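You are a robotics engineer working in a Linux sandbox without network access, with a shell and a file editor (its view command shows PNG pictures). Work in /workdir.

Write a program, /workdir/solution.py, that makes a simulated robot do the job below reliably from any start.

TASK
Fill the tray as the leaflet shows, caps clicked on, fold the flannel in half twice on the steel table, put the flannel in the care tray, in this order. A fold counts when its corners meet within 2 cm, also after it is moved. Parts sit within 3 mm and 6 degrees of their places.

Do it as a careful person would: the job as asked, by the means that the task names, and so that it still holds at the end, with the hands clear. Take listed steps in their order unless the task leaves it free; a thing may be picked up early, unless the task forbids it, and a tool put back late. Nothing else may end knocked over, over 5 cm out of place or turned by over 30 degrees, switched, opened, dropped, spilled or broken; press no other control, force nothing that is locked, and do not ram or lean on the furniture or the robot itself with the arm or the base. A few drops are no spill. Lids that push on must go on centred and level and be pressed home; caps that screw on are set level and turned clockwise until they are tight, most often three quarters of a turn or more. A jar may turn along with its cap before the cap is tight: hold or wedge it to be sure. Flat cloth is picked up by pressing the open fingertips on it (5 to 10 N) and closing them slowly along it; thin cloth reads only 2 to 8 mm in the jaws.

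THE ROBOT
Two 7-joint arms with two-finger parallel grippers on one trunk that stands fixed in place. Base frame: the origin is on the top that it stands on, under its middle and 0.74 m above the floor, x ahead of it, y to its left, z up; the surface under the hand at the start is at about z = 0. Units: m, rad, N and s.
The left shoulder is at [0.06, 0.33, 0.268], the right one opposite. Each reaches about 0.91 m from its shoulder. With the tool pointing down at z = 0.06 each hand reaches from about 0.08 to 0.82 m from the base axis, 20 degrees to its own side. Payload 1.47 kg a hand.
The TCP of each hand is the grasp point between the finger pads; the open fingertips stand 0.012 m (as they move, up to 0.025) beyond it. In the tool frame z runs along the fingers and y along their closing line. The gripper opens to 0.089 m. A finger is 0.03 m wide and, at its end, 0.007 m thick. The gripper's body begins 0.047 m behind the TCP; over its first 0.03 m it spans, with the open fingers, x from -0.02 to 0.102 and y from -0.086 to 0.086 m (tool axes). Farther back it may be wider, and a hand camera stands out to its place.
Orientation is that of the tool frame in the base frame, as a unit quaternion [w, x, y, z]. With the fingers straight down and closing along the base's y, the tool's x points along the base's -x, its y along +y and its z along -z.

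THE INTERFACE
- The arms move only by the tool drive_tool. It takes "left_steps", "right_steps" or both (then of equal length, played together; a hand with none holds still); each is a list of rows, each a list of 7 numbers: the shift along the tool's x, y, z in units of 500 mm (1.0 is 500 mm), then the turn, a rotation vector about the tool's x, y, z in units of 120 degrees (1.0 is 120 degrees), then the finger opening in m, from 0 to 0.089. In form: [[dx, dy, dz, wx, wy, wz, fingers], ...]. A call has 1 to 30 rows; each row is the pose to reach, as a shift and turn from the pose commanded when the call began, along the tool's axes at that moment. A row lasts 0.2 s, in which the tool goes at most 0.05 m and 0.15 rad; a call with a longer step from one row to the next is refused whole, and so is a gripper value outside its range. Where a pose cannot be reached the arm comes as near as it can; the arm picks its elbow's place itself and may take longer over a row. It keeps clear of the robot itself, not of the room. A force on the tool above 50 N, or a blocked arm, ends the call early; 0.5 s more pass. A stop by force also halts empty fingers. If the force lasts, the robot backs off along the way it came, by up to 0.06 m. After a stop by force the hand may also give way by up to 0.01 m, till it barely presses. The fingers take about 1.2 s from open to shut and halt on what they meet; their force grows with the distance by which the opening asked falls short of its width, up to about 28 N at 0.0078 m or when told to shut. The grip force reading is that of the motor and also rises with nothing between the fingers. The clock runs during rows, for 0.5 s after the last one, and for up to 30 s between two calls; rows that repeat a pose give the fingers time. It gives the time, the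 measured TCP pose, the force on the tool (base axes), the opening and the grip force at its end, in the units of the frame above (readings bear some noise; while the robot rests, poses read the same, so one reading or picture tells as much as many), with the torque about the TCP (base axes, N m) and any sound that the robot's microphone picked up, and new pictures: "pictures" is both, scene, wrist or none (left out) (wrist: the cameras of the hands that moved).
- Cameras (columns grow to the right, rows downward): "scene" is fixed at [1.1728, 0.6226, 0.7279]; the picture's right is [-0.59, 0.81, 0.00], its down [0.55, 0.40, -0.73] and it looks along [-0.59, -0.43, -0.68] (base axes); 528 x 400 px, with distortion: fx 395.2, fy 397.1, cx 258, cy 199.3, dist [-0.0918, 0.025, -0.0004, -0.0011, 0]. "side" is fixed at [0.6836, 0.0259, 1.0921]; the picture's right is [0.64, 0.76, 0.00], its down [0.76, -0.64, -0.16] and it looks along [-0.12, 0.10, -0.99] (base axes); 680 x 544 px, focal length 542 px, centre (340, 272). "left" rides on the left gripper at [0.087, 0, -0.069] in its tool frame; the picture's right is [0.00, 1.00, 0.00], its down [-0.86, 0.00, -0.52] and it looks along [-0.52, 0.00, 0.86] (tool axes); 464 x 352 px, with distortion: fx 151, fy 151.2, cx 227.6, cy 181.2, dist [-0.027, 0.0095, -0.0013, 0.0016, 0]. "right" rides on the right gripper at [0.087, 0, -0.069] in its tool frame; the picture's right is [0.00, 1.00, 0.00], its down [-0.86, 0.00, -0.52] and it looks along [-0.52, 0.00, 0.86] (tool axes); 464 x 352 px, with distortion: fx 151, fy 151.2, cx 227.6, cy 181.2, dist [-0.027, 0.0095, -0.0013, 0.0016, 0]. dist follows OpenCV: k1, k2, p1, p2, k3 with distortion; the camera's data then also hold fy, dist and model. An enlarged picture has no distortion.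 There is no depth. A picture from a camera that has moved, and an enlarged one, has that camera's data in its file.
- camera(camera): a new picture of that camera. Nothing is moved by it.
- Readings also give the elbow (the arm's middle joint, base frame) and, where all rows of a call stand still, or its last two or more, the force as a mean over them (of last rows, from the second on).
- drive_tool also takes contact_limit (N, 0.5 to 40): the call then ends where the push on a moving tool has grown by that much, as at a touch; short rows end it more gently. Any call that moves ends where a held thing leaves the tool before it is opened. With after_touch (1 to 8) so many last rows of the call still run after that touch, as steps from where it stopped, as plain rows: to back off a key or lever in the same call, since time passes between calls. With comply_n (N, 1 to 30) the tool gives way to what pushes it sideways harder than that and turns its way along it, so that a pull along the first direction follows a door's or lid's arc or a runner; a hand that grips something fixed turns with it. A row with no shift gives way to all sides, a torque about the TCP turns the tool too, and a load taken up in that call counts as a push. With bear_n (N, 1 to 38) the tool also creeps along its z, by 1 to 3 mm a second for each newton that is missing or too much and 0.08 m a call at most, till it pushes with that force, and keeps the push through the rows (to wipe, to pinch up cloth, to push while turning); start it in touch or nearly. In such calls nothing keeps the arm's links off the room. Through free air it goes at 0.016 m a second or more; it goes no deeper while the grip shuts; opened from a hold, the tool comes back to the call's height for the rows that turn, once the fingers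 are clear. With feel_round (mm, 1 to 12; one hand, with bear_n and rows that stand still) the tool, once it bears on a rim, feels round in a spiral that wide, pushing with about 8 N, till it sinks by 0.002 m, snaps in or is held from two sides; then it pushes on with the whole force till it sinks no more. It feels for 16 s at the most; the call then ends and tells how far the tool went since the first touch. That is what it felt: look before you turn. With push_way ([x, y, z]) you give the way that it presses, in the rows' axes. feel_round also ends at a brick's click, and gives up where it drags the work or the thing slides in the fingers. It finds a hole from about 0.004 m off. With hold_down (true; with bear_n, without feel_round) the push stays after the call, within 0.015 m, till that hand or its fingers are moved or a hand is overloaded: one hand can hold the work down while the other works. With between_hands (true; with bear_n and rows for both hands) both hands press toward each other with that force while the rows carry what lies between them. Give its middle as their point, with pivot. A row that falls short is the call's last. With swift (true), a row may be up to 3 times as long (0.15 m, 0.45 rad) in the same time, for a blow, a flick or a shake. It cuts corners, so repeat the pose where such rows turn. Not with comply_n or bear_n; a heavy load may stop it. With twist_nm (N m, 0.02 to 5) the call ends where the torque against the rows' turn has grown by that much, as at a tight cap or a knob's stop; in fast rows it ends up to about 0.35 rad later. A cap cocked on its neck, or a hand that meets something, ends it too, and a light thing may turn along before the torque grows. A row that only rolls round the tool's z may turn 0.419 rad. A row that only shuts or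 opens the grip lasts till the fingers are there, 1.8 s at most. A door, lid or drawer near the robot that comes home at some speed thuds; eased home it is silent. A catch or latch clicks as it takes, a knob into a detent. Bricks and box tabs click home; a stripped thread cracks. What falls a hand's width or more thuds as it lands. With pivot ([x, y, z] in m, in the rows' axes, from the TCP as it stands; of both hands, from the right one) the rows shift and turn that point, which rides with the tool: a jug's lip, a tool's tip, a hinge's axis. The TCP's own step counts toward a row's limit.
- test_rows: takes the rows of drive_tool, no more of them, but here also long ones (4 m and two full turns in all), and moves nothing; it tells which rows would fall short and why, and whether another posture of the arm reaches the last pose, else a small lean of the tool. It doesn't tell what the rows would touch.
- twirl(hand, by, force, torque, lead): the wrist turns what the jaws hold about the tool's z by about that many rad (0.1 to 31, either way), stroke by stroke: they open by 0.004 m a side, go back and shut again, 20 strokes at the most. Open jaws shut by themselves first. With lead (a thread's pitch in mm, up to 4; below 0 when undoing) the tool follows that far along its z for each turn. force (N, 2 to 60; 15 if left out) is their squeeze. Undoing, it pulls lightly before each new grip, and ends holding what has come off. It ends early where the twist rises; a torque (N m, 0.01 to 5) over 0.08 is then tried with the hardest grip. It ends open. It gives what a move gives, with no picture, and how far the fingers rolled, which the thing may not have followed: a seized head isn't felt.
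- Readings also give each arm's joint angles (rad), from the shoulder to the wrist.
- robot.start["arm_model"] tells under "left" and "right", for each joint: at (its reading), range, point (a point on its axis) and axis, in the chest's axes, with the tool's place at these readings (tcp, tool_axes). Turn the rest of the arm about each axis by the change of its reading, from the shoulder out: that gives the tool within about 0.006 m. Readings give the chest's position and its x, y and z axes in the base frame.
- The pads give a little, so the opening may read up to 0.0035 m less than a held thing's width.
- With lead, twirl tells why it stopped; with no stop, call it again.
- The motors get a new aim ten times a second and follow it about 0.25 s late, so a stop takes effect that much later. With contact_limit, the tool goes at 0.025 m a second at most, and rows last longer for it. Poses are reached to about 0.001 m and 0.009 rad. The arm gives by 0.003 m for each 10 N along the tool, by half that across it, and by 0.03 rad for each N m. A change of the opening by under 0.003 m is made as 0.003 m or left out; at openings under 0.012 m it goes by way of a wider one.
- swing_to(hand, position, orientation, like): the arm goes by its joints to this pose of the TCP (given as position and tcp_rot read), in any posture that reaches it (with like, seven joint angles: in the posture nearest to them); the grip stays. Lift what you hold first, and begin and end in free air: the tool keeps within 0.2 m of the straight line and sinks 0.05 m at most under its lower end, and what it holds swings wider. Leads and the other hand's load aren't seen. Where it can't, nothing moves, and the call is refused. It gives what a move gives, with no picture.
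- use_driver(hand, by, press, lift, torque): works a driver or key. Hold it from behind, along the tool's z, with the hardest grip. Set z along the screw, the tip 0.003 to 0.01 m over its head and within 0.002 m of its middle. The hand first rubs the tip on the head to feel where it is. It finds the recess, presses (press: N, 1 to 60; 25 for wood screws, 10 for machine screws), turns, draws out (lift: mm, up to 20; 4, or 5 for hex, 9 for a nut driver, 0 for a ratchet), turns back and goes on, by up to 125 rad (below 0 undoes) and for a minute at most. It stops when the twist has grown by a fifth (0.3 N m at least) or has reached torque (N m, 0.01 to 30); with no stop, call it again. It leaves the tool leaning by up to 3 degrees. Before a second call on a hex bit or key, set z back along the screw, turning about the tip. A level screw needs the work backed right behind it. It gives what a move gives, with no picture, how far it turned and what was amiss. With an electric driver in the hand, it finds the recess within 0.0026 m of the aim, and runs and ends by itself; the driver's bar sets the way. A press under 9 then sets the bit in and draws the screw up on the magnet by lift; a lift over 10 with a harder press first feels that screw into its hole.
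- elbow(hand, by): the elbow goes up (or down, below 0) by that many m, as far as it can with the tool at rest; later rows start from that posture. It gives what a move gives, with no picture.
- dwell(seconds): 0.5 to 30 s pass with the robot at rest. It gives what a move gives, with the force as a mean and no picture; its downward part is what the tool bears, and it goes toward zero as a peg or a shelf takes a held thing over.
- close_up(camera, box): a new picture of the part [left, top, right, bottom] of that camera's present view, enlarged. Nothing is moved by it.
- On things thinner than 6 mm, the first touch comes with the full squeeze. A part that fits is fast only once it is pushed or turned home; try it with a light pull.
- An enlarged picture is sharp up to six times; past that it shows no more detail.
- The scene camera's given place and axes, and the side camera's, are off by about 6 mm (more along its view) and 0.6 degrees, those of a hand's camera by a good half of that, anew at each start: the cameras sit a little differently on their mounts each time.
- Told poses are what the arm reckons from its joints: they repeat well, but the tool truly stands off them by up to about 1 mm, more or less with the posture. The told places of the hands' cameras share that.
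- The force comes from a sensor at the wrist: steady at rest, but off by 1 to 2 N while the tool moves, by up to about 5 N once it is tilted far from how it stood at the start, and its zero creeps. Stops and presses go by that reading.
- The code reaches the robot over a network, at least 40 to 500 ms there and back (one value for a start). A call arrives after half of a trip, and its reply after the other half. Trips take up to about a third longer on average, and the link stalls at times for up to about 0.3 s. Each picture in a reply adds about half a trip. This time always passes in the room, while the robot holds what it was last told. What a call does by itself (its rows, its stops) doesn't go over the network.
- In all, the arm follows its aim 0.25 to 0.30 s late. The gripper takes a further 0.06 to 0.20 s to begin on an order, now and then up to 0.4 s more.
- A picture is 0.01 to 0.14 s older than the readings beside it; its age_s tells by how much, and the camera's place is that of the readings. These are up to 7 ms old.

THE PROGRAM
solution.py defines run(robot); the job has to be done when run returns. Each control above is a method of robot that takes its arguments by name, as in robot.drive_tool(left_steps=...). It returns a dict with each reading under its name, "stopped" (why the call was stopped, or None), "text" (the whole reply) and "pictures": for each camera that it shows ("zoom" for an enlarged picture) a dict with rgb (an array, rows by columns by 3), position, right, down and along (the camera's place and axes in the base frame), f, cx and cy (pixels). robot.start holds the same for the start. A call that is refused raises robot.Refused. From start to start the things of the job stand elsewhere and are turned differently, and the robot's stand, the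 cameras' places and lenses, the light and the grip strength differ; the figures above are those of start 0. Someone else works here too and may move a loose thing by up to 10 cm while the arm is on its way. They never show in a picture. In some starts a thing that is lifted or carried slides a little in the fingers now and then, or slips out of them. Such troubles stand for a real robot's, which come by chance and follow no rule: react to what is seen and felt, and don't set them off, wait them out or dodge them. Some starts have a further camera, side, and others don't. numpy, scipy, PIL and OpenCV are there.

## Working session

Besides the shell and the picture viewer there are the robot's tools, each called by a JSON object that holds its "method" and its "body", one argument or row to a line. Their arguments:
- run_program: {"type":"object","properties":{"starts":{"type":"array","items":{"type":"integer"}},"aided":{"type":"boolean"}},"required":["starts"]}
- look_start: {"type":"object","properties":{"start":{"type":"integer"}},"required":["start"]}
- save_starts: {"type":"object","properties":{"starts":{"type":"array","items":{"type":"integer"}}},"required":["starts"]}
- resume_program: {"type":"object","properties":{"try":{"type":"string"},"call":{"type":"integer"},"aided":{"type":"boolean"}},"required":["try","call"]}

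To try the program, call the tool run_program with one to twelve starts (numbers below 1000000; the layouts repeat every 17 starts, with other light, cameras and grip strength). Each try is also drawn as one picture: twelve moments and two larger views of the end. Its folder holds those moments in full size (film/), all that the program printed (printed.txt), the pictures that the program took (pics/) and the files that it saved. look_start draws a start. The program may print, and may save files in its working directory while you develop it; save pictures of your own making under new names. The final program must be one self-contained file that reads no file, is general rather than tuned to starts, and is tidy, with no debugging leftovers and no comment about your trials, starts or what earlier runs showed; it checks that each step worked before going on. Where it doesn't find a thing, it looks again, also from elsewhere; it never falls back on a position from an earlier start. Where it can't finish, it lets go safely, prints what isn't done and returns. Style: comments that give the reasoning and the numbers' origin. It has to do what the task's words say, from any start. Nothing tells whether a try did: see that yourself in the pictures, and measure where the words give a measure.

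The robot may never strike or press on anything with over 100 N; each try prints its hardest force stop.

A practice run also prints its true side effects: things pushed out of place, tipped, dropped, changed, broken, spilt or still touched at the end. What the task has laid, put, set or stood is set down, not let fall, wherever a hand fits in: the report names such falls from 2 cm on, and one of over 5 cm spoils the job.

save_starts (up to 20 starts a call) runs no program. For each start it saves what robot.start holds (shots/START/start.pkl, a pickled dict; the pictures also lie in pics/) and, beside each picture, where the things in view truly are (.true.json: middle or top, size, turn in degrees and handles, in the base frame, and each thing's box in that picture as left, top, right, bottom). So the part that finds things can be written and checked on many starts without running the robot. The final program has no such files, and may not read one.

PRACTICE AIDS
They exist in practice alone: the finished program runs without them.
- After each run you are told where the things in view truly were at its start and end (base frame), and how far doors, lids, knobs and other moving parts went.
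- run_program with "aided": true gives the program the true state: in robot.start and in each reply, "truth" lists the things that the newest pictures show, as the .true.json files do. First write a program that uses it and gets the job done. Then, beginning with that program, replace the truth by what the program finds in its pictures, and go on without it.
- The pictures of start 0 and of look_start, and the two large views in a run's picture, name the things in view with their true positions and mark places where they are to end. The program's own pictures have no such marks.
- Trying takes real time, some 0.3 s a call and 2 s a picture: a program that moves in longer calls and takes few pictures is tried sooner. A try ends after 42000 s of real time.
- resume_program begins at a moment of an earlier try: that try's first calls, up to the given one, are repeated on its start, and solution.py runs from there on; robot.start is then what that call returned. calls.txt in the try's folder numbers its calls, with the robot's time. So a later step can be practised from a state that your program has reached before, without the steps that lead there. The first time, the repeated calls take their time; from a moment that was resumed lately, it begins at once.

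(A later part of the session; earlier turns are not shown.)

```bash
cd /workdir/w/src; cat g_shape.py h_flannel.py z_run.py
```

```text
# ---------------------------------------------------------------- the flannel's shape

SIDE = 0.3  # of the spread flannel's outline, as measured
STRIDE = 0.002
MEET = 0.0205  # the corners have to meet within 2 cm; the pictures tend to read a little more
# By the number of folds: the outline's length and width, the least and most that a side may be over that,
# and how blunt a corner may be.  Corners that miss each other by 2 cm make a side 1 cm longer.
NEAT = {0: ((SIDE, SIDE), -0.012, 0.015, 0.009),
        1: ((SIDE, 0.148), -0.018, 0.016, 0.012),
        2: ((0.148, 0.148), -0.016, 0.022, 0.015)}


class Shape:
    """The flannel's outline on a level plane, as points that run round it to the left."""

    def __init__(self, view, image, xy, z):
        self.view, self.image = view, image
        steps = span(0.3, 0.001)
        cells = at_height(xy + grid(steps, steps).reshape(len(steps), -1, 2), z)
        shown = view.shows(cells)
        patch = largest_patch((view.sample(image, cells) > 0.5) & shown, 3)
        if patch.sum() < 1000:
            raise Trouble("the flannel is not to be seen")
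        self.whole = not (maximum_filter(patch, 7) & ~shown).any()
        contour = cv2.findContours(patch.astype(np.uint8), cv2.RETR_EXTERNAL, cv2.CHAIN_APPROX_NONE)[0][0]
        self.area = cv2.contourArea(contour) * 1e-6
        points = gaussian_filter(cells[contour[:, 0, 1], contour[:, 0, 0], :2], (1.5, 0), mode="wrap")
        lengths = np.cumsum(np.linalg.norm(points - np.roll(points, 1, 0), axis=1))
        self.points = np.transpose([np.interp(np.arange(0, lengths[-1], STRIDE), lengths, values, period=lengths[-1])
                                    for values in points.T])
        self.middle = (self.points.min(0) + self.points.max(0)) / 2

    def chords(self, reach):
        """From each point, the ways to the points this far back and ahead along the outline."""
        return [unit(np.roll(self.points, side * round(reach / STRIDE), 0) - self.points) for side in (1, -1)]

    def bend(self, reach):
        """How far the outline turns left at each point, taken over this reach."""
        back, ahead = self.chords(reach)
        return nearest_turn(heading(ahead.T) - heading(-back.T), 0)

    def inward(self, index):
        """The way that halves the corner at a point."""
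        back, ahead = self.chords(0.03)
        return heading(across(ahead[index] - back[index]))

    @cached_property
    def tips(self):
        """By its point's number, how much each tip looks like a true corner (1) and not like a fold's end."""
        bends = [self.bend(reach) for reach in (0.012, 0.025, 0.05)]
        likeness = np.mean([np.minimum(bend / rad(full), 1) for bend, full in zip(bends, (70, 80, 90))], 0)
        peaks = (bends[1] == maximum_filter(bends[1], 25, mode="wrap")) & (bends[1] > rad(35))
        return {index: likeness[index] for index in np.flatnonzero(peaks)}

    def run(self, first, second):
        """The numbers of the points from one to another."""
        return np.arange(first, first + (second - first) % len(self.points)) % len(self.points)

    def edge_likeness(self, first, second):
        """The outline from one corner to the next is a little shorter than a side, and has no tip in it: 0 at best."""
        run = self.run(first, second)
        # A misfit of 4 cm in length weighs as much as 6 cm of stretch or a bulge of 30 degrees.
        bulge = self.bend(0.025)[run[12:-12]].max(initial=rad(15)) - rad(15)
        stretch = max(np.linalg.norm(self.points[first] - self.points[second]) - SIDE - 0.005, 0)
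        return -5.5 * abs(len(run) * STRIDE - 0.29) - 3.5 * stretch - 0.4 * bulge

    def corners(self, yaw):
        """Where its four sides meet, round to the left from the hind right corner as seen along this heading."""
        turn = nearest_turn(rad(cv2.minAreaRect(self.points.astype(np.float32))[2]), yaw, np.pi / 2)
        ends = np.argmax(self.points @ Frame(np.zeros(2), turn).to_base(SQUARE).T, 0)
        lines = []
        for first, second in zip(ends, np.roll(ends, -1)):
            side = self.points[np.append(self.run(first, second), [second] * 2)]
            dx, dy, x, y = cv2.fitLine(side.astype(np.float32), cv2.DIST_L1, 0, 1e-4, 1e-3).ravel()
            lines.append([-dy, dx, dy * x - dx * y])
        meets = np.cross(np.roll(lines, 1, 0), lines)
        return meets[:, :2] / np.where(meets[:, 2:] == 0, 1e-9, meets[:, 2:])

    def sides(self, yaw):
        corners = self.corners(yaw)
        return np.linalg.norm(np.roll(corners, -1, 0) - corners, axis=1)

    def is_folded(self, folds, yaw):
        """Whether it is the rectangle that so many neat folds make, the first of them along this heading."""
        size, least, most, blunt = NEAT[folds]
        excess = self.sides(yaw) - np.tile(size, 2)
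        # A dog-ear shows as an outline that falls short of a corner.
        return least < excess.min() and excess.max() < most and cdist(self.corners(yaw), self.points).min(1).max() < blunt

    def open_corner(self, yaw):
        """Of the twice folded flannel, where the four corners are to meet, and the way out over the open end."""
        corners = self.corners(yaw)
        return corners[0], unit(corners[0] + corners[3] - corners[1] - corners[2])

    def hem(self, corner, outward, aside, z, clear, least):
        """How far in from a corner the top layer ends: there the shadow under its edge begins."""
        inward, side = np.arange(0.075, -0.008, -0.0005), np.arange(0, 0.025, 0.001)
        shade, steps = np.log(self.view.rgb + 8).mean(2), 0
        for slant in span(0.2, 0.05):
            cells = corner - np.add.outer(inward, slant * side)[..., None] * outward - np.outer(clear + side, aside)
            steps = np.maximum(steps, np.abs(gaussian_filter(self.view.sample(shade, at_height(cells, z)).mean(1), 2, order=1)))
        first = np.argmax(np.append(steps[:-1] > least, True))
        return max(inward[first + steps[first:first + 8].argmax()], 0)

    def top_corner(self, corner, outward, z):
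        """The top layer's corner, which lies at this height."""
        aside = across(outward)
        # The weave makes steps of 0.008 in the shade, the layer's end 0.04 and its side 0.02.
        short = self.hem(corner, outward, aside, z, 0.017, 0.022)
        return corner - short * outward - self.hem(corner, aside, outward, z, short + 0.006, 0.014) * aside

    def jutting(self, corner, outward, z):
        """The layers' corners that stand out in the outline, taken to lie at this height."""
        steps, ways = np.arange(-0.05, 0.015, 0.0005), np.array([outward, across(outward)])
        cells = grid(steps, steps).reshape(len(steps), -1, 2)
        patch = largest_patch(self.view.sample(self.image, at_height(corner + cells @ ways, z)) > 0.5, 3)
        if not patch.any():
            raise Trouble("its corner is not where it was")
        contour = cv2.findContours(patch.astype(np.uint8), cv2.RETR_EXTERNAL, cv2.CHAIN_APPROX_NONE)[0][0]
        points = gaussian_filter(cells[contour[:, 0, 1], contour[:, 0, 0]], (1.4, 0), mode="wrap")
        out = points.sum(1)
        return list(corner + points[(out == maximum_filter(out, 3, mode="wrap")) & (out > -0.035)] @ ways)


# ---------------------------------------------------------------- the flannel

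SITE_Y = 0.205  # from the table's edge to the middle of the spread flannel, which is short of the mast
HOVER_Z = 0.14
HANG_Z = 0.37  # here the flannel hangs free by two corners
SPAN = 0.115  # half the hands' distance at which its edge is still slack
LOOSE = 0.016  # the opening at which the fingers begin to let go
# Spreading: (way beyond the site, height).  The hem lands first and the rest is drawn out after it.
DRAW = ((0.195, HANG_Z), (0.165, 0.32), (-0.07, 0.08), (-0.13, 0.04))
# Folding: (way still to go, height).  The fingers hold it 0.1 m from the fold, and stay within that.
ARC = ((0.12, 0.115), (0.087, 0.115), (0.025, 0.072))
# Laying the folded flannel down: (way still to go, height).  It hangs 0.14 m below the TCP and must clear the bottles.
DRAPE = ((0.115, 0.27), (0.12, 0.16), (0.112, 0.118), (0.045, 0.074))
STACK_Z = 0.022  # the top of the four layers


def level(xy, z, yaw, opening=0.0):
    """A pose with the fingers straight down."""
    return np.array([*xy, z, yaw, 0, 0, opening])


@dataclass
class Pinch:
    """How a hand takes cloth, or lets it go.

    One fingertip stays on the spot.  The other sweeps inward as the fingers shut, or back as they
    open, and the hand leans to keep that one lower by drop.  With no inward, both move alike.
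    """
    spot: np.ndarray
    yaw: float
    opening: float
    inward: np.ndarray = field(default_factory=lambda: np.zeros(2))
    drop: float = 0.0
    least: float = 0.0  # the opening at which the spot lies midway between the fingertips

    def pose(self, z, opening=None):
        """The pose with the spot at this height."""
        opening = self.opening if opening is None else opening
        side = np.round(across(way(self.yaw)) @ self.inward)
        # Leaning by more than 22 degrees, the gripper's body would come down on the table.
        roll = side * np.arcsin(np.clip(self.drop / (opening + 0.007), -0.375, 0.375))
        spot = tool_axes(self.yaw, 0, roll) @ [0, side * (self.least - opening) / 2, tip_length(opening)]
        return np.r_[at_height(self.spot, z) - spot, self.yaw, 0, roll, opening]

    def low(self):
        """The pose with the fingertips about to touch."""
        return self.pose(self.drop + 0.006)

    def holding(self, z):
        return np.r_[self.pose(z, self.least)[:6], 0]


class Folder:
    """Spreads the flannel out, folds it twice and lays it in the tray."""

    def __init__(self, arms, eyes, scene, pilot, scout):
        self.arms, self.eyes, self.scene, self.pilot, self.scout = arms, eyes, scene, pilot, scout
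        self.xy = None  # where the flannel is expected
        self.yaw = None  # the heading along which it lies: from the open end to the second fold
        self.released = None  # where the fingers last let it go, which is on its top layer
        self.covered = None  # the lower corners' place, as seen before the second fold covered it
        self.tried = []  # pairs of tips that did not lead to a spread flannel
        self.taken = {}  # by hand, the pinch by which it holds the flannel

    def fold_and_stow(self):
        """Look, and take the step that fits; whatever is not a neat fold of our own is spread out anew."""
        steps = (self.first_fold, self.second_fold, self.stow)
        self.yaw = self.scene.table.yaw
        done = setbacks = 0
        before = 0.0  # the share of its area that it covered before two hands last lifted it
        for _ in range(45):
            try:
                shape = self.look(min(done, 2))
                if done == 3 and self.is_stowed(shape):
                    return
                ready = next((folds for folds in range(min(done, 2), -1, -1) if self.is_ready(shape, folds)), None)
                share = shape.area / SIDE ** 2
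                if ready is not None and steps[ready](shape):
                    done = ready + 1
                elif share < 0.6 and (done or abs(share - before) < 0.08 or shape.is_folded(2, self.yaw)):
                    # Two hands would take all the layers at once, and lay them down as they are.
                    self.peel(shape, setbacks)
                    done, before = 0, 0.0
                else:
                    done = 0
                    self.spread(shape)
                    before = share
                setbacks = 0
            except Trouble as trouble:
                print(f"Setback with the flannel: {trouble}")
                self.put_back()
                setbacks += 1
                if setbacks > 5:
                    raise
        raise Trouble("the flannel does not come out neatly")

    def is_ready(self, shape, folds):
        """Whether it has so many neat folds and lies on the table, about as it was laid."""
        yaw = self.scene.table.yaw
        corners = shape.corners(yaw)
        return (shape.is_folded(folds, yaw) and not self.scene.ground(shape.middle)
                and abs(nearest_turn(heading(corners[1] - corners[0]) - yaw, 0)) < rad(25)
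                and (folds < 2 or self.mismatch(shape, yaw) < MEET))

    def is_stowed(self, shape):
        return (np.all(np.abs(self.scene.tray.to_own(shape.points) - [0, BAY_Y]) < BAY_HALF + 0.008)
                and shape.is_folded(2, self.yaw) and self.mismatch(shape, self.yaw) < MEET)

    def mismatch(self, shape, yaw):
        """How far the corners of the twice folded flannel lie apart."""
        corner, outward = shape.open_corner(yaw)
        ground = self.scene.ground(shape.middle)
        found = [shape.top_corner(corner, outward, ground + STACK_Z), *shape.jutting(corner, outward, ground + 0.014)]
        if self.covered is not None:
            found.append(self.covered)
        # Seen from outside, the upper layers no longer hide the corners of the lower ones.
        for z, turn in grid([0.155, 0.12], rad([45, 15, 75])):
            pose = level(corner, z, nearest_turn(heading(outward) + turn, azimuth("left", corner)), WIDE)
            if self.gap({"left": [pose]}) > 0:
                self.pilot.travel("left", pose)
                found += self.outline(corner, ground + 0.007, 0.075).jutting(corner, outward, ground + 0.007)
                break
        return cdist(found, found).max()

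    def outline(self, xy, z, reach):
        """The flannel round a place, as the left camera sees it from where it is."""
        view = self.eyes.close(at_height(xy, z), reach)
        cloth, light = view.cloth(self.scene.tray_tone), view.hsv[2]
        if self.scene.ground(xy):
            # In deep shade, the bay's walls lose the green that sets them off from the flannel.
            cloth = cloth * (light > 0.42 * np.average(light, weights=cloth + 1e-9))
        return Shape(view, cloth, xy, z)

    def look(self, folds):
        """The whole flannel from above, with the right hand out of the way."""
        self.pilot.travel("right", ASIDE["right"])
        for _ in range(4):
            if self.xy is None:
                self.scene.find_cloth(self.scout.find_tray())
                if not self.scene.heap.n:
                    continue
                self.xy = (self.scene.heap.mins + self.scene.heap.maxes) / 2
            xy, self.xy = self.xy, None
            self.pilot.travel("left", self.scout.station(xy, 0.22 if folds == 2 else 0.31, rad(15), WIDE))
            shape = self.outline(xy, 0.004 + 0.005 * folds, 0.17 if folds == 2 else 0.25)
            # Even in a heap, it covers over an eighth of its area.
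            if shape.area > SIDE ** 2 / 8 or not shape.whole:
                self.xy = shape.middle
            if shape.area > SIDE ** 2 / 8 and (shape.whole or np.linalg.norm(shape.middle - xy) < 0.015):
                return shape
< truncated lines 277-418 >
...inset in ((0, 0.015), (20, 0.015), (-20, 0.015), (40, 0.015), (-40, 0.015), (0, 0.035)):
            pinches, paths = {}, {}
            for hand, (xy, inward) in tips.items():
                side, end = 1 if hand == "left" else -1, ends[hand]
                # A corner that is twisted against the other one would roll the edge between them over.
                twist = self.scene.table.yaw + sense * rad(90 + 45 * side) - inward - side * rad(skew)
                yaw = end[3] - nearest_turn(twist, turn, np.pi * len(tips))
                pinches[hand] = pinch = Pinch(xy + inset * way(inward), yaw, opening)
                # The hands go round each other, not past each other.
                spoke, goal = pinch.spot - middle, np.mean([pose[:2] for pose in ends.values()], 0)
                paths[hand] = [level(middle + share * (goal - middle) + way(heading(spoke) + share * turn)
                                     * np.interp(share, [0, 0.6], [np.linalg.norm(spoke), half]),
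                                     z, yaw + share * (end[3] - yaw))
                               for share, z in ((0, 0.09), (0, 0.2), (0.25, 0.29), (0.5, 0.34), (0.75, HANG_Z))] + [end]
            # A wall of the tray must not stand between the fingers.
            swept = [pinch.spot + np.outer(span(opening / 2, 0.002), across(way(pinch.yaw))) for pinch in pinches.values()]
            if (self.scene.tray.distance(at_height(swept, 0.02)).min() > 0.005
                    and self.gap({hand: [pinches[hand].low(), *paths[hand], *self.drawing(hand, sense, half)] for hand in tips}) > 0):
                return pinches, paths, sense
        return None

    def choose_tips(self, shape):
        """The tips that are likeliest the two ends of one edge, and the sense in which to draw them.

        Now and then it is one tip, which shakes up what lies double.
        """
        options = [(likeness - 1.5, {hand: index}, 1) for index, likeness in shape.tips.items() for hand in HANDS]
        for first, second in permutations(shape.tips, 2):
            if np.linalg.norm(shape.points[first] - shape.points[second]) > 0.16:
                likeness = shape.tips[first] + shape.tips[second] + shape.edge_likeness(first, second)
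                # Either way, the same face stays up.  Toward the table's edge there is more room.
                options += [(likeness, {"right": first, "left": second}, 1), (likeness - 0.05, {"right": second, "left": first}, -1)]

        def merit(option):
            places = shape.points[list(option[1].values())]
            return option[0] - sum(len(old) == len(places) and np.abs(old - places).max() < 0.04 for old in self.tried)

        for _, choice, sense in sorted(options, key=merit, reverse=True):
            tips = {hand: (shape.points[index], shape.inward(index)) for hand, index in choice.items()}
            if self.plan_lift(tips, sense):
                self.tried.append(shape.points[list(choice.values())])
                return tips, sense
        raise Trouble("there is no room to take it")

    def from_above(self, xy, inward):
        """A tip as seen from straight above, where its unknown height does not shift it."""
        self.pilot.travel("left", self.scout.station(xy, 0.17, rad(15), WIDE))
        shape = self.outline(xy, 0.004, 0.11)
        near = [(likeness - np.linalg.norm(shape.points[index] - xy) / 0.05, index) for index, likeness in shape.tips.items()]
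        merit, index = best(near + [(0, None)])
        return (shape.points[index], shape.inward(index)) if merit > 0 else (xy, inward)

    def spread(self, shape):
        """Hang it up by two corners, and draw it out over the table."""
        tips, sense = self.choose_tips(shape)
        plan = self.plan_lift({hand: self.from_above(*tip) for hand, tip in tips.items()}, sense) or self.plan_lift(tips, sense)
        self.draw_out(*plan, 7)
        # If it has not opened, the same edge would only bring the same again.
        self.tried = [self.site().to_base(SQUARE[:2] * [1, sense] * SIDE / 2)]

    def peel(self, shape, misses):
        """Hang it up by a narrow pinch in its top layer alone, a little wider after each miss; it then falls open."""
        near = shape.middle if self.released is None else self.released
        for index in sorted(shape.tips, key=lambda index: np.linalg.norm(shape.points[index] - near)):
            inward = shape.inward(index)
            for hand in HANDS:
                plan = self.plan_lift({hand: (shape.points[index] + 0.045 * way(inward), inward)}, opening=0.04 + 0.005 * misses)
                if plan:
                    self.tried = []
                    return self.draw_out(*plan, 6 + misses)
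        raise Trouble("there is no room to take it")

    def draw_out(self, pinches, paths, sense, force):
        arms, half = self.arms, 0.0
        self.hover(pinches, {hand: path + self.drawing(hand, sense, SPAN)[-1:] for hand, path in paths.items()})
        self.take(pinches, paths, force, 0.0012)
        arms.move({hand: path[1:] for hand, path in paths.items()}, 0.035)
        if len(pinches) == 2:
            arms.move({hand: [self.hanging(hand, sense, SPAN + 0.02)] for hand in pinches}, 0.005, contact_limit=2)
            half = np.linalg.norm(arms.position("left") - arms.position("right")) / 2 - 0.003
        self.draw(list(pinches), sense, half)

    def draw(self, hands, sense, half):
        """Lay down what hangs from these hands."""
        self.xy = self.site().xy
        self.arms.move({hand: self.drawing(hand, sense, half) for hand in hands}, 0.035)
        self.taken, self.released = {}, self.arms.position(hands[0])[:2]
        self.arms.fingers(hands, 0.05)
        self.rise(hands)

    # ---- folding

    def arc(self, pinch, landing, z, higher=0.0):
        """The path that carries what a pinch takes over to where it is let go."""
        ahead = unit(landing.spot - pinch.spot)
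        return [level(pinch.spot + 0.03 * ahead, 0.055, pinch.yaw),
                *(level(landing.spot - back * ahead, height + higher, pinch.yaw) for back, height in ARC), landing.holding(z)]

    def first_fold(self, shape):
        """Each hand takes a far corner to the corner at the table's edge; tells whether there was room for that."""
        corners = shape.corners(self.scene.table.yaw)
        # The second fold will push the inner layer out by pi times its thickness, 23 mm.
        # Laid slack and a little askew, it stands out by less, and alike at both its ends.
        askew = {hand: shift * unit(corners[0] - corners[1]) for hand, shift in zip(HANDS, (0.017, -0.004))}
        for turn, inset in grid([np.pi, 0], [0.04, 0.055]):
            pinches, landings = {}, {}
            for hand, order in (("left", [2, 1, 3, 0]), ("right", [3, 0, 2, 1])):
                start, end, other_start, other_end = corners[order]
                ahead, inward = unit(end - start), unit(other_start - start)
                # The right hand may have to take it farther from the corner, to clear the mast.
                within = inset if hand == "right" else 0.04
                spot = start + within * inward + 0.046 * ahead
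                yaw = nearest_turn(heading(across(ahead)), heading(inward) + turn * (hand == "left"), np.pi)
                pinches[hand] = Pinch(spot, nearest_turn(yaw, azimuth(hand, spot)), 0.05, ahead)
                # The lower half is drawn along by some 3 mm.
                landings[hand] = Pinch(end + within * unit(other_end - end) - (0.052 if hand == "left" else 0.042) * ahead + askew[hand],
                                       pinches[hand].yaw, 0.075, -ahead, least=LOOSE)
            paths = {hand: self.arc(pinches[hand], landings[hand], 0.017) for hand in HANDS}
            if self.gap({hand: [pinches[hand].low(), *paths[hand], landings[hand].pose(0.017)] for hand in HANDS}) > -0.001:
                break
        else:
            return False
        self.hover(pinches, paths)
        self.take(pinches, paths, 7, 0.002)
        self.arms.move({hand: path[1:] for hand, path in paths.items()}, 0.025)
        self.lay(landings, 0.017)
        self.xy = [0.375, 0.375, 0.125, 0.125] @ corners
        return True

    def second_fold(self, shape):
        """The left hand takes both layers at the end by the tray to the other end; tells whether there was room."""
        corners = shape.corners(self.scene.table.yaw)
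        ahead = unit(corners[0] + corners[3] - corners[1] - corners[2])
        aside = across(ahead)
        yaw = nearest_turn(heading(aside), azimuth("left", shape.middle))
        # The open end needs room from the right arm's foot, so it must not come to lie far behind the mast.
        pull = np.clip(0.035 - self.scene.table.to_own(corners[0])[0], 0, 0.05)

        def plan(start, end, higher):
            # The outer fingertip runs on the table and scoops up both layers.
            pinch = Pinch(start + 0.055 * ahead - 0.07 * aside, yaw, 0.068, ahead, 0.0075)
            # The inner layer's end falls out 55 mm beyond the fingers, and the outer one's 48 mm.
            # Both are laid 2 mm inside the long edge, for they creep toward it on the way to the tray.
            landing = Pinch(end - 0.052 * ahead - 0.0705 * aside, yaw, 0.075, -ahead, least=LOOSE)
            path = self.arc(pinch, landing, 0.029, higher)
            if pull > 0.01:
                # Lifted straight up, the strip slides toward the hand.
                path[0] = level(pinch.spot, 0.065 + 1.5 * pull, yaw)
            return pinch, landing, path

        # The stiff fold draws the lower half along, by 10 to 30 mm.
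        start, end, higher = corners[1], corners[0] + (0.017 - 1.4 * pull) * ahead, 0.003
        pinch, landing, path = plan(start, end, higher)
        if self.gap({"left": [pinch.low(), *path, landing.pose(0.029)]}) < -0.003:
            return False
        self.hover({"left": pinch}, {"left": path})
        start = self.corner(start, -ahead, aside)
        pinch, landing, path = plan(start, end, higher)
        self.take({"left": pinch}, {"left": path}, 10, 0.004)
        self.arms.move({"left": path[1:2]}, 0.025)
        # About 6 mm of that are still to come at the top of the arc.
        end = self.corner(end - 0.006 * ahead, ahead, aside) + 0.006 * ahead
        self.arms.move({"left": plan(start, end, higher)[2][1:]}, 0.025)
        for _ in range(3):
            aim, end = end, self.corner(end, ahead, aside)
            # Pulled on at this height, the whole stack would slide.  A higher arc rolls the fold on instead.
            lack = (end - aim) @ ahead
            higher += lack / 2
            _, landing, path = plan(start, end, higher)
            self.arms.move({"left": path[2 if lack > 0.005 else -1:]}, 0.025 if lack > 0.005 else 0.01)
            if lack <= 0.005:
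                break
        self.covered = self.corner(end, ahead, aside)
        self.lay({"left": landing}, 0.029)
        self.xy = end - 0.075 * (ahead + aside)
        return True

    # ---- into the tray

    def plan_stow(self, corner, outward):
        """The pinch at the open end of the folded flannel, the path into the bay and the landing there."""
        tray, aside = self.scene.tray, across(outward)
        # Held this near the middle of that end, it hangs almost straight.
        spot = corner - 0.046 * outward - 0.06 * aside
        # The outer fingertip runs on the table, below the four layers, and scoops their ends up together.
        pinch = Pinch(spot, nearest_turn(heading(aside), azimuth("left", spot)), 0.062, -outward, 0.012)
        z, options = FLOOR_Z + 0.014, []
        for quarter in range(4):
            drawn = way(tray.yaw + quarter * np.pi / 2)
            # Along the row of sockets it is laid 8 mm farther from them, for the camera's sake.
            end = tray.to_base([0, BAY_Y + 0.008 * (quarter % 2 == 0)]) + 0.025 * drawn + 0.013 * across(drawn)
            landing = Pinch(end, nearest_turn(heading(across(drawn)), azimuth("left", end)), 0.064, -drawn, 0.008, LOOSE)
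            path = [level(spot - back * outward, height, pinch.yaw) for back, height in ((0.025, 0.075), (0.07, 0.175), (0.1, DRAPE[0][1]))]
            path += [level(end - back * drawn, height, landing.yaw) for back, height in DRAPE] + [landing.holding(z)]
            gap = self.gap({"left": [pinch.low(), *path, landing.pose(z)]})
            # Turned in the air, its free corners swing out and may fall over.
            options.append((min(gap, 0.004) - 0.001 * abs(landing.yaw - pinch.yaw), path, landing))
        merit, path, landing = best(options)
        return (pinch, path, landing) if merit > -0.007 else None

    def stow(self, shape):
        """Tells whether there was room for it."""
        scene = self.scene
        self.pilot.travel("left", self.scout.station(scene.tray.xy, 0.24))
        if not self.scout.follow_tray(self.eyes.close(at_height(scene.tray.xy, DECK_Z), 0.18)):
            self.scout.find_tray()
        corner, outward = shape.open_corner(scene.table.yaw)
        plan = self.plan_stow(corner, outward)
        if plan:
            self.hover({"left": plan[0]}, {"left": plan[1]})
            plan = self.plan_stow(self.corner(corner, outward, across(outward)), outward)
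        if not plan:
            return False
        pinch, path, landing = plan
        self.covered = None
        self.take({"left": pinch}, {"left": path}, 20, 0.008)
        self.arms.move({"left": path[1:]}, 0.025)
        self.lay({"left": landing}, FLOOR_Z + 0.014, False)
        self.xy, self.yaw = scene.tray.to_base([0, BAY_Y]), heading(landing.inward)
        return True


# ---------------------------------------------------------------- the job


def run(robot):
    arms, scene = Arms(robot), Scene()
    eyes, pilot = Eyes(arms), Pilot(arms, scene)
    scout = Scout(arms, eyes, scene, pilot)
    filler, folder = (worker(arms, eyes, scene, pilot, scout) for worker in (Filler, Folder))
    try:
        arms.move({"left": [[KEEP, KEEP, SURVEY_Z + 0.02, KEEP, KEEP, KEEP, WIDE]],
                   "right": [[KEEP, KEEP, ASIDE["right"][2], KEEP, KEEP, KEEP, KEEP]]})
        arms.move({"right": [ASIDE["right"]]})
        scout.take_stock()
        filler.fill()
        folder.fold_and_stow()
        print("Done: the tray is filled and the folded flannel lies in it.")
    except Exception as trouble:
        # Whatever ends the job early, nothing is to stay in the hands.
        undone = [f"placing the {part}" for part in PARTS if part not in scene.placed]
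        print(f"Stopped: {trouble}.  Not done: {', '.join(undone + ['folding and stowing the flannel'])}.")
        with suppress(Trouble):
            filler.free_hand() if filler.hold else folder.put_back()
        with suppress(Trouble):
            if filler.holding():
                # With no better place for it, the part is let down where it is.
                filler.sink(arms.position("left")[2], 3, 0.005)
                filler.let_go(WIDE)
```

```bash
cd /workdir/w/src; sed -n 148,300p h_flannel.py
```

```text
            # Even in a heap, it covers over an eighth of its area.
            if shape.area > SIDE ** 2 / 8 or not shape.whole:
                self.xy = shape.middle
            if shape.area > SIDE ** 2 / 8 and (shape.whole or np.linalg.norm(shape.middle - xy) < 0.015):
                return shape
        raise Trouble("it is not to be seen whole")

    def corner(self, expected, outward, aside):
        """A corner as seen from close by; outward and aside are the ways out over its two edges."""
        x, y = np.array([outward, aside]) @ (self.outline(expected, 0.008, 0.075).points - expected).T
        end, side = 0.0, 0.0
        for near in (0.015, 0.005):
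            # The sheen on a crease cuts slits into the outline, so each row counts by its outermost point.
            ends = np.array([x[np.abs(side - y - row) < STRIDE].max(initial=-1) for row in np.arange(near, 0.055, STRIDE)])
            ends = ends[np.abs(ends - end) < 0.045]
            # A corner that is held above it may hide much of the end, and only ever looks farther out.
            end = np.percentile(ends, 20) if len(ends) else end
            sides = y[(np.abs(x - end + 0.018) < 0.01) & (np.abs(y) < 0.03)]
            if min(len(ends), len(sides)) < 4:
                raise Trouble("its corner is not where it was")
            side = np.median(sides)
        return expected + end * outward + side * aside

    def gap(self, paths):
        """The least room that the hands have at these poses, to each other and to the things; -1 if out of reach."""
        gaps = []
        if len(paths) == 2:
            # The left hand waits over its pinch while the right one comes.
            left, right = (np.r_[paths[hand][0][:2], 0.125, paths[hand][0][3:]] for hand in HANDS)
            gaps += [self.pilot.apart({"left": left, "right": right + share * (ASIDE["right"] - right)}) for share in (0.1, 0.25, 0.5)]
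        for poses in zip(*paths.values()):
            poses = dict(zip(paths, poses))
            for hand, pose in poses.items():
                axes = tool_axes(*pose[3:6])
                if abs(pose[3] - azimuth(hand, pose)) > WRIST_TURN or not reachable(hand, pose[:3], axes, 0.35 if pose[5] == 0 else 0.15):
                    return -1
                gaps.append(self.scene.room(pose[:3] + hand_points(pose[6]) @ axes.T, self.scene.others(), False))
            gaps.append(self.pilot.apart({**ASIDE, **poses}))
        return min(gaps)

    def hover(self, pinches, paths):
        """Bring the hands over their pinches; paths are what is to follow."""
        if "left" not in pinches:
            self.pilot.travel("left", ASIDE["left"], HOVER_Z)
        for hand, pinch in pinches.items():
            self.pilot.travel(hand, pinch.pose(0.1), HOVER_Z, [pinch.low(), *paths[hand]])

    def take(self, pinches, paths, force, least):
        """Press the open fingertips on the cloth, shut them slowly and go to the first pose of the paths."""
        arms = self.arms
        arms.move({hand: [pinch.pose(0.055)] for hand, pinch in pinches.items()})
        arms.move({hand: [pinch.low()] for hand, pinch in pinches.items()}, step=0.005, contact_limit=5)
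        arms.move({hand: [np.full(7, KEEP)] * 5 for hand in pinches}, bear_n=force)
        heights = {hand: arms.position(hand)[2] - pinch.pose(0)[2] for hand, pinch in pinches.items()}
        self.taken = pinches
        # Shut faster than 4 mm a row, the fingertips slide over the cloth.
        openings = np.r_[np.arange(max(pinch.opening for pinch in pinches.values()), 0, -0.004)[1:], 0, 0]
        for _ in range(3):
            try:
                arms.move({hand: [pinch.pose(heights[hand], opening) for opening in openings]
                           for hand, pinch in pinches.items()}, bear_n=force)
                break
            except Slip:
                # A crease that flattens between the pads passes for that; they are not shut yet.
                openings = openings[openings < max(map(arms.width, pinches)) + 1e-6]
        # The four layers read 0.016.
        if max(map(arms.width, pinches)) > 0.03:
            self.taken = {}
            raise Trouble("the fingers met something hard")
        arms.move({hand: path[:1] for hand, path in paths.items()}, 0.025)
        if min(map(arms.width, pinches)) < least:
            raise Trouble("the fingers did not get it")

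    def lay(self, pinches, z, stroke=True):
        """Open one finger only, so that the end in the fingers falls out flat after it."""
        self.taken, self.released = {}, pinches["left"].spot
        self.arms.fingers(list(pinches), LOOSE)
        self.arms.move({hand: [pinch.pose(z, opening) for opening in np.r_[np.linspace(LOOSE, pinch.opening, 8)[1:], pinch.opening]]
                        for hand, pinch in pinches.items()})
        if stroke:
            self.stroke(pinches, z)
        self.rise(pinches)

    def stroke(self, pinches, z):
        """Let the second finger follow the first, just over the cloth; that tips over an end which has curled back."""
        shifts = np.r_[np.arange(0.008, 0.041, 0.008), 0.04]
        # Close to the robot's foot, the stroke may fall short.
        with suppress(Trouble):
            self.arms.move({hand: [replace(pinch, spot=pinch.spot - shift * pinch.inward).pose(z, pinch.opening - shift)
                                   for shift in shifts] for hand, pinch in pinches.items()})

    def rise(self, hands):
        self.arms.move({hand: [[KEEP, KEEP, max(self.arms.position(hand)[2], 0.11), *[KEEP] * 4]] for hand in hands}, 0.025)

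    def put_back(self):
        """After a setback, let down what is still held, and leave the hands open and clear."""
        arms = self.arms
        holding = {hand: pinch for hand, pinch in self.taken.items() if arms.width(hand) > 0.001}
        self.taken = {}
        for hand in set(HANDS) - set(holding):
            arms.fingers([hand], max(arms.opening[hand], 0.05))
            self.pilot.travel(hand, ASIDE[hand]) if holding else self.rise([hand])
        if len(holding) == 1:
            (hand, pinch), = holding.items()
            # From high up it is laid out at the site, where it cannot slide off the table.
            if arms.position(hand)[2] > 0.13:
                return self.draw([hand], 1, 0.0)
            arms.move({hand: [level(pinch.spot, KEEP, pinch.yaw)]}, 0.025)
        if holding:
            arms.move({hand: [level([KEEP, KEEP], 0.055, KEEP)] for hand in holding}, 0.025, contact_limit=8)
            arms.fingers(list(holding), 0.05)
            self.rise(holding)

    # ---- spreading

    def site(self):
        """Where to spread it: 2.5 cm short of the tray, and no farther out than the right hand reaches well."""
        table = self.scene.table
        nearest = table.to_own(self.scene.tray.to_base(SQUARE * TRAY_HALF))[:, 0].min()
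        return Frame(table.to_base([min(nearest - SIDE / 2 - 0.025, 0.24), SITE_Y]), table.yaw)

    def hanging(self, hand, sense, half, beyond=0.15, z=HANG_Z):
        """The pose in which a hand holds its corner; sense is 1 to draw it toward the table's edge, -1 away from it."""
        site, side = self.site(), 1 if hand == "left" else -1
        # The flannel is drawn 1 cm past the site's middle; toward the mast, that is made up for.
        pose = level(site.to_base([side * half, sense * (beyond + 0.005) - 0.005]), z, site.yaw - rad(45) * (1 + sense + side))
        if hand == "left" and sense < 0:
            # High over the table's edge, it only reaches with its fingers leaning outward.
            pose[4] = np.interp(z, [0.08, HANG_Z], [0, rad(30)])
        return pose

    def drawing(self, hand, sense, half):
        return [self.hanging(hand, sense, half, *point) for point in DRAW]

    def plan_lift(self, tips, sense=1, opening=0.06):
        """Pinches for these tips (place and inward heading, by hand), paths that hang the flannel up and the sense; or None."""
        half = SPAN * (len(tips) - 1)
        ends = {hand: self.hanging(hand, sense, half) for hand in tips}
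        middle = np.mean([xy for xy, _ in tips.values()], 0)
        turn = 0.0
        if len(tips) == 2:
            # Turned farther than this, the arms would cross.
            turn = nearest_turn(self.scene.table.yaw - heading(tips["left"][0] - tips["right"][0]), rad(-45))
            if not rad(-140) < turn < rad(50):
                return None
        # Shut along the line that halves a corner, the fingers get the very corner.
        for skew, inset in ((0, 0.015), (20, 0.015), (-20, 0.015), (40, 0.015), (-40, 0.015), (0, 0.035)):
            pinches, paths = {}, {}
            for hand, (xy, inward) in tips.items():
                side, end = 1 if hand == "left" else -1, ends[hand]
                # A corner that is twisted against the other one would roll the edge between them over.
                twist = self.scene.table.yaw + sense * rad(90 + 45 * side) - inward - side * rad(skew)
                yaw = end[3] - nearest_turn(twist, turn, np.pi * len(tips))
```

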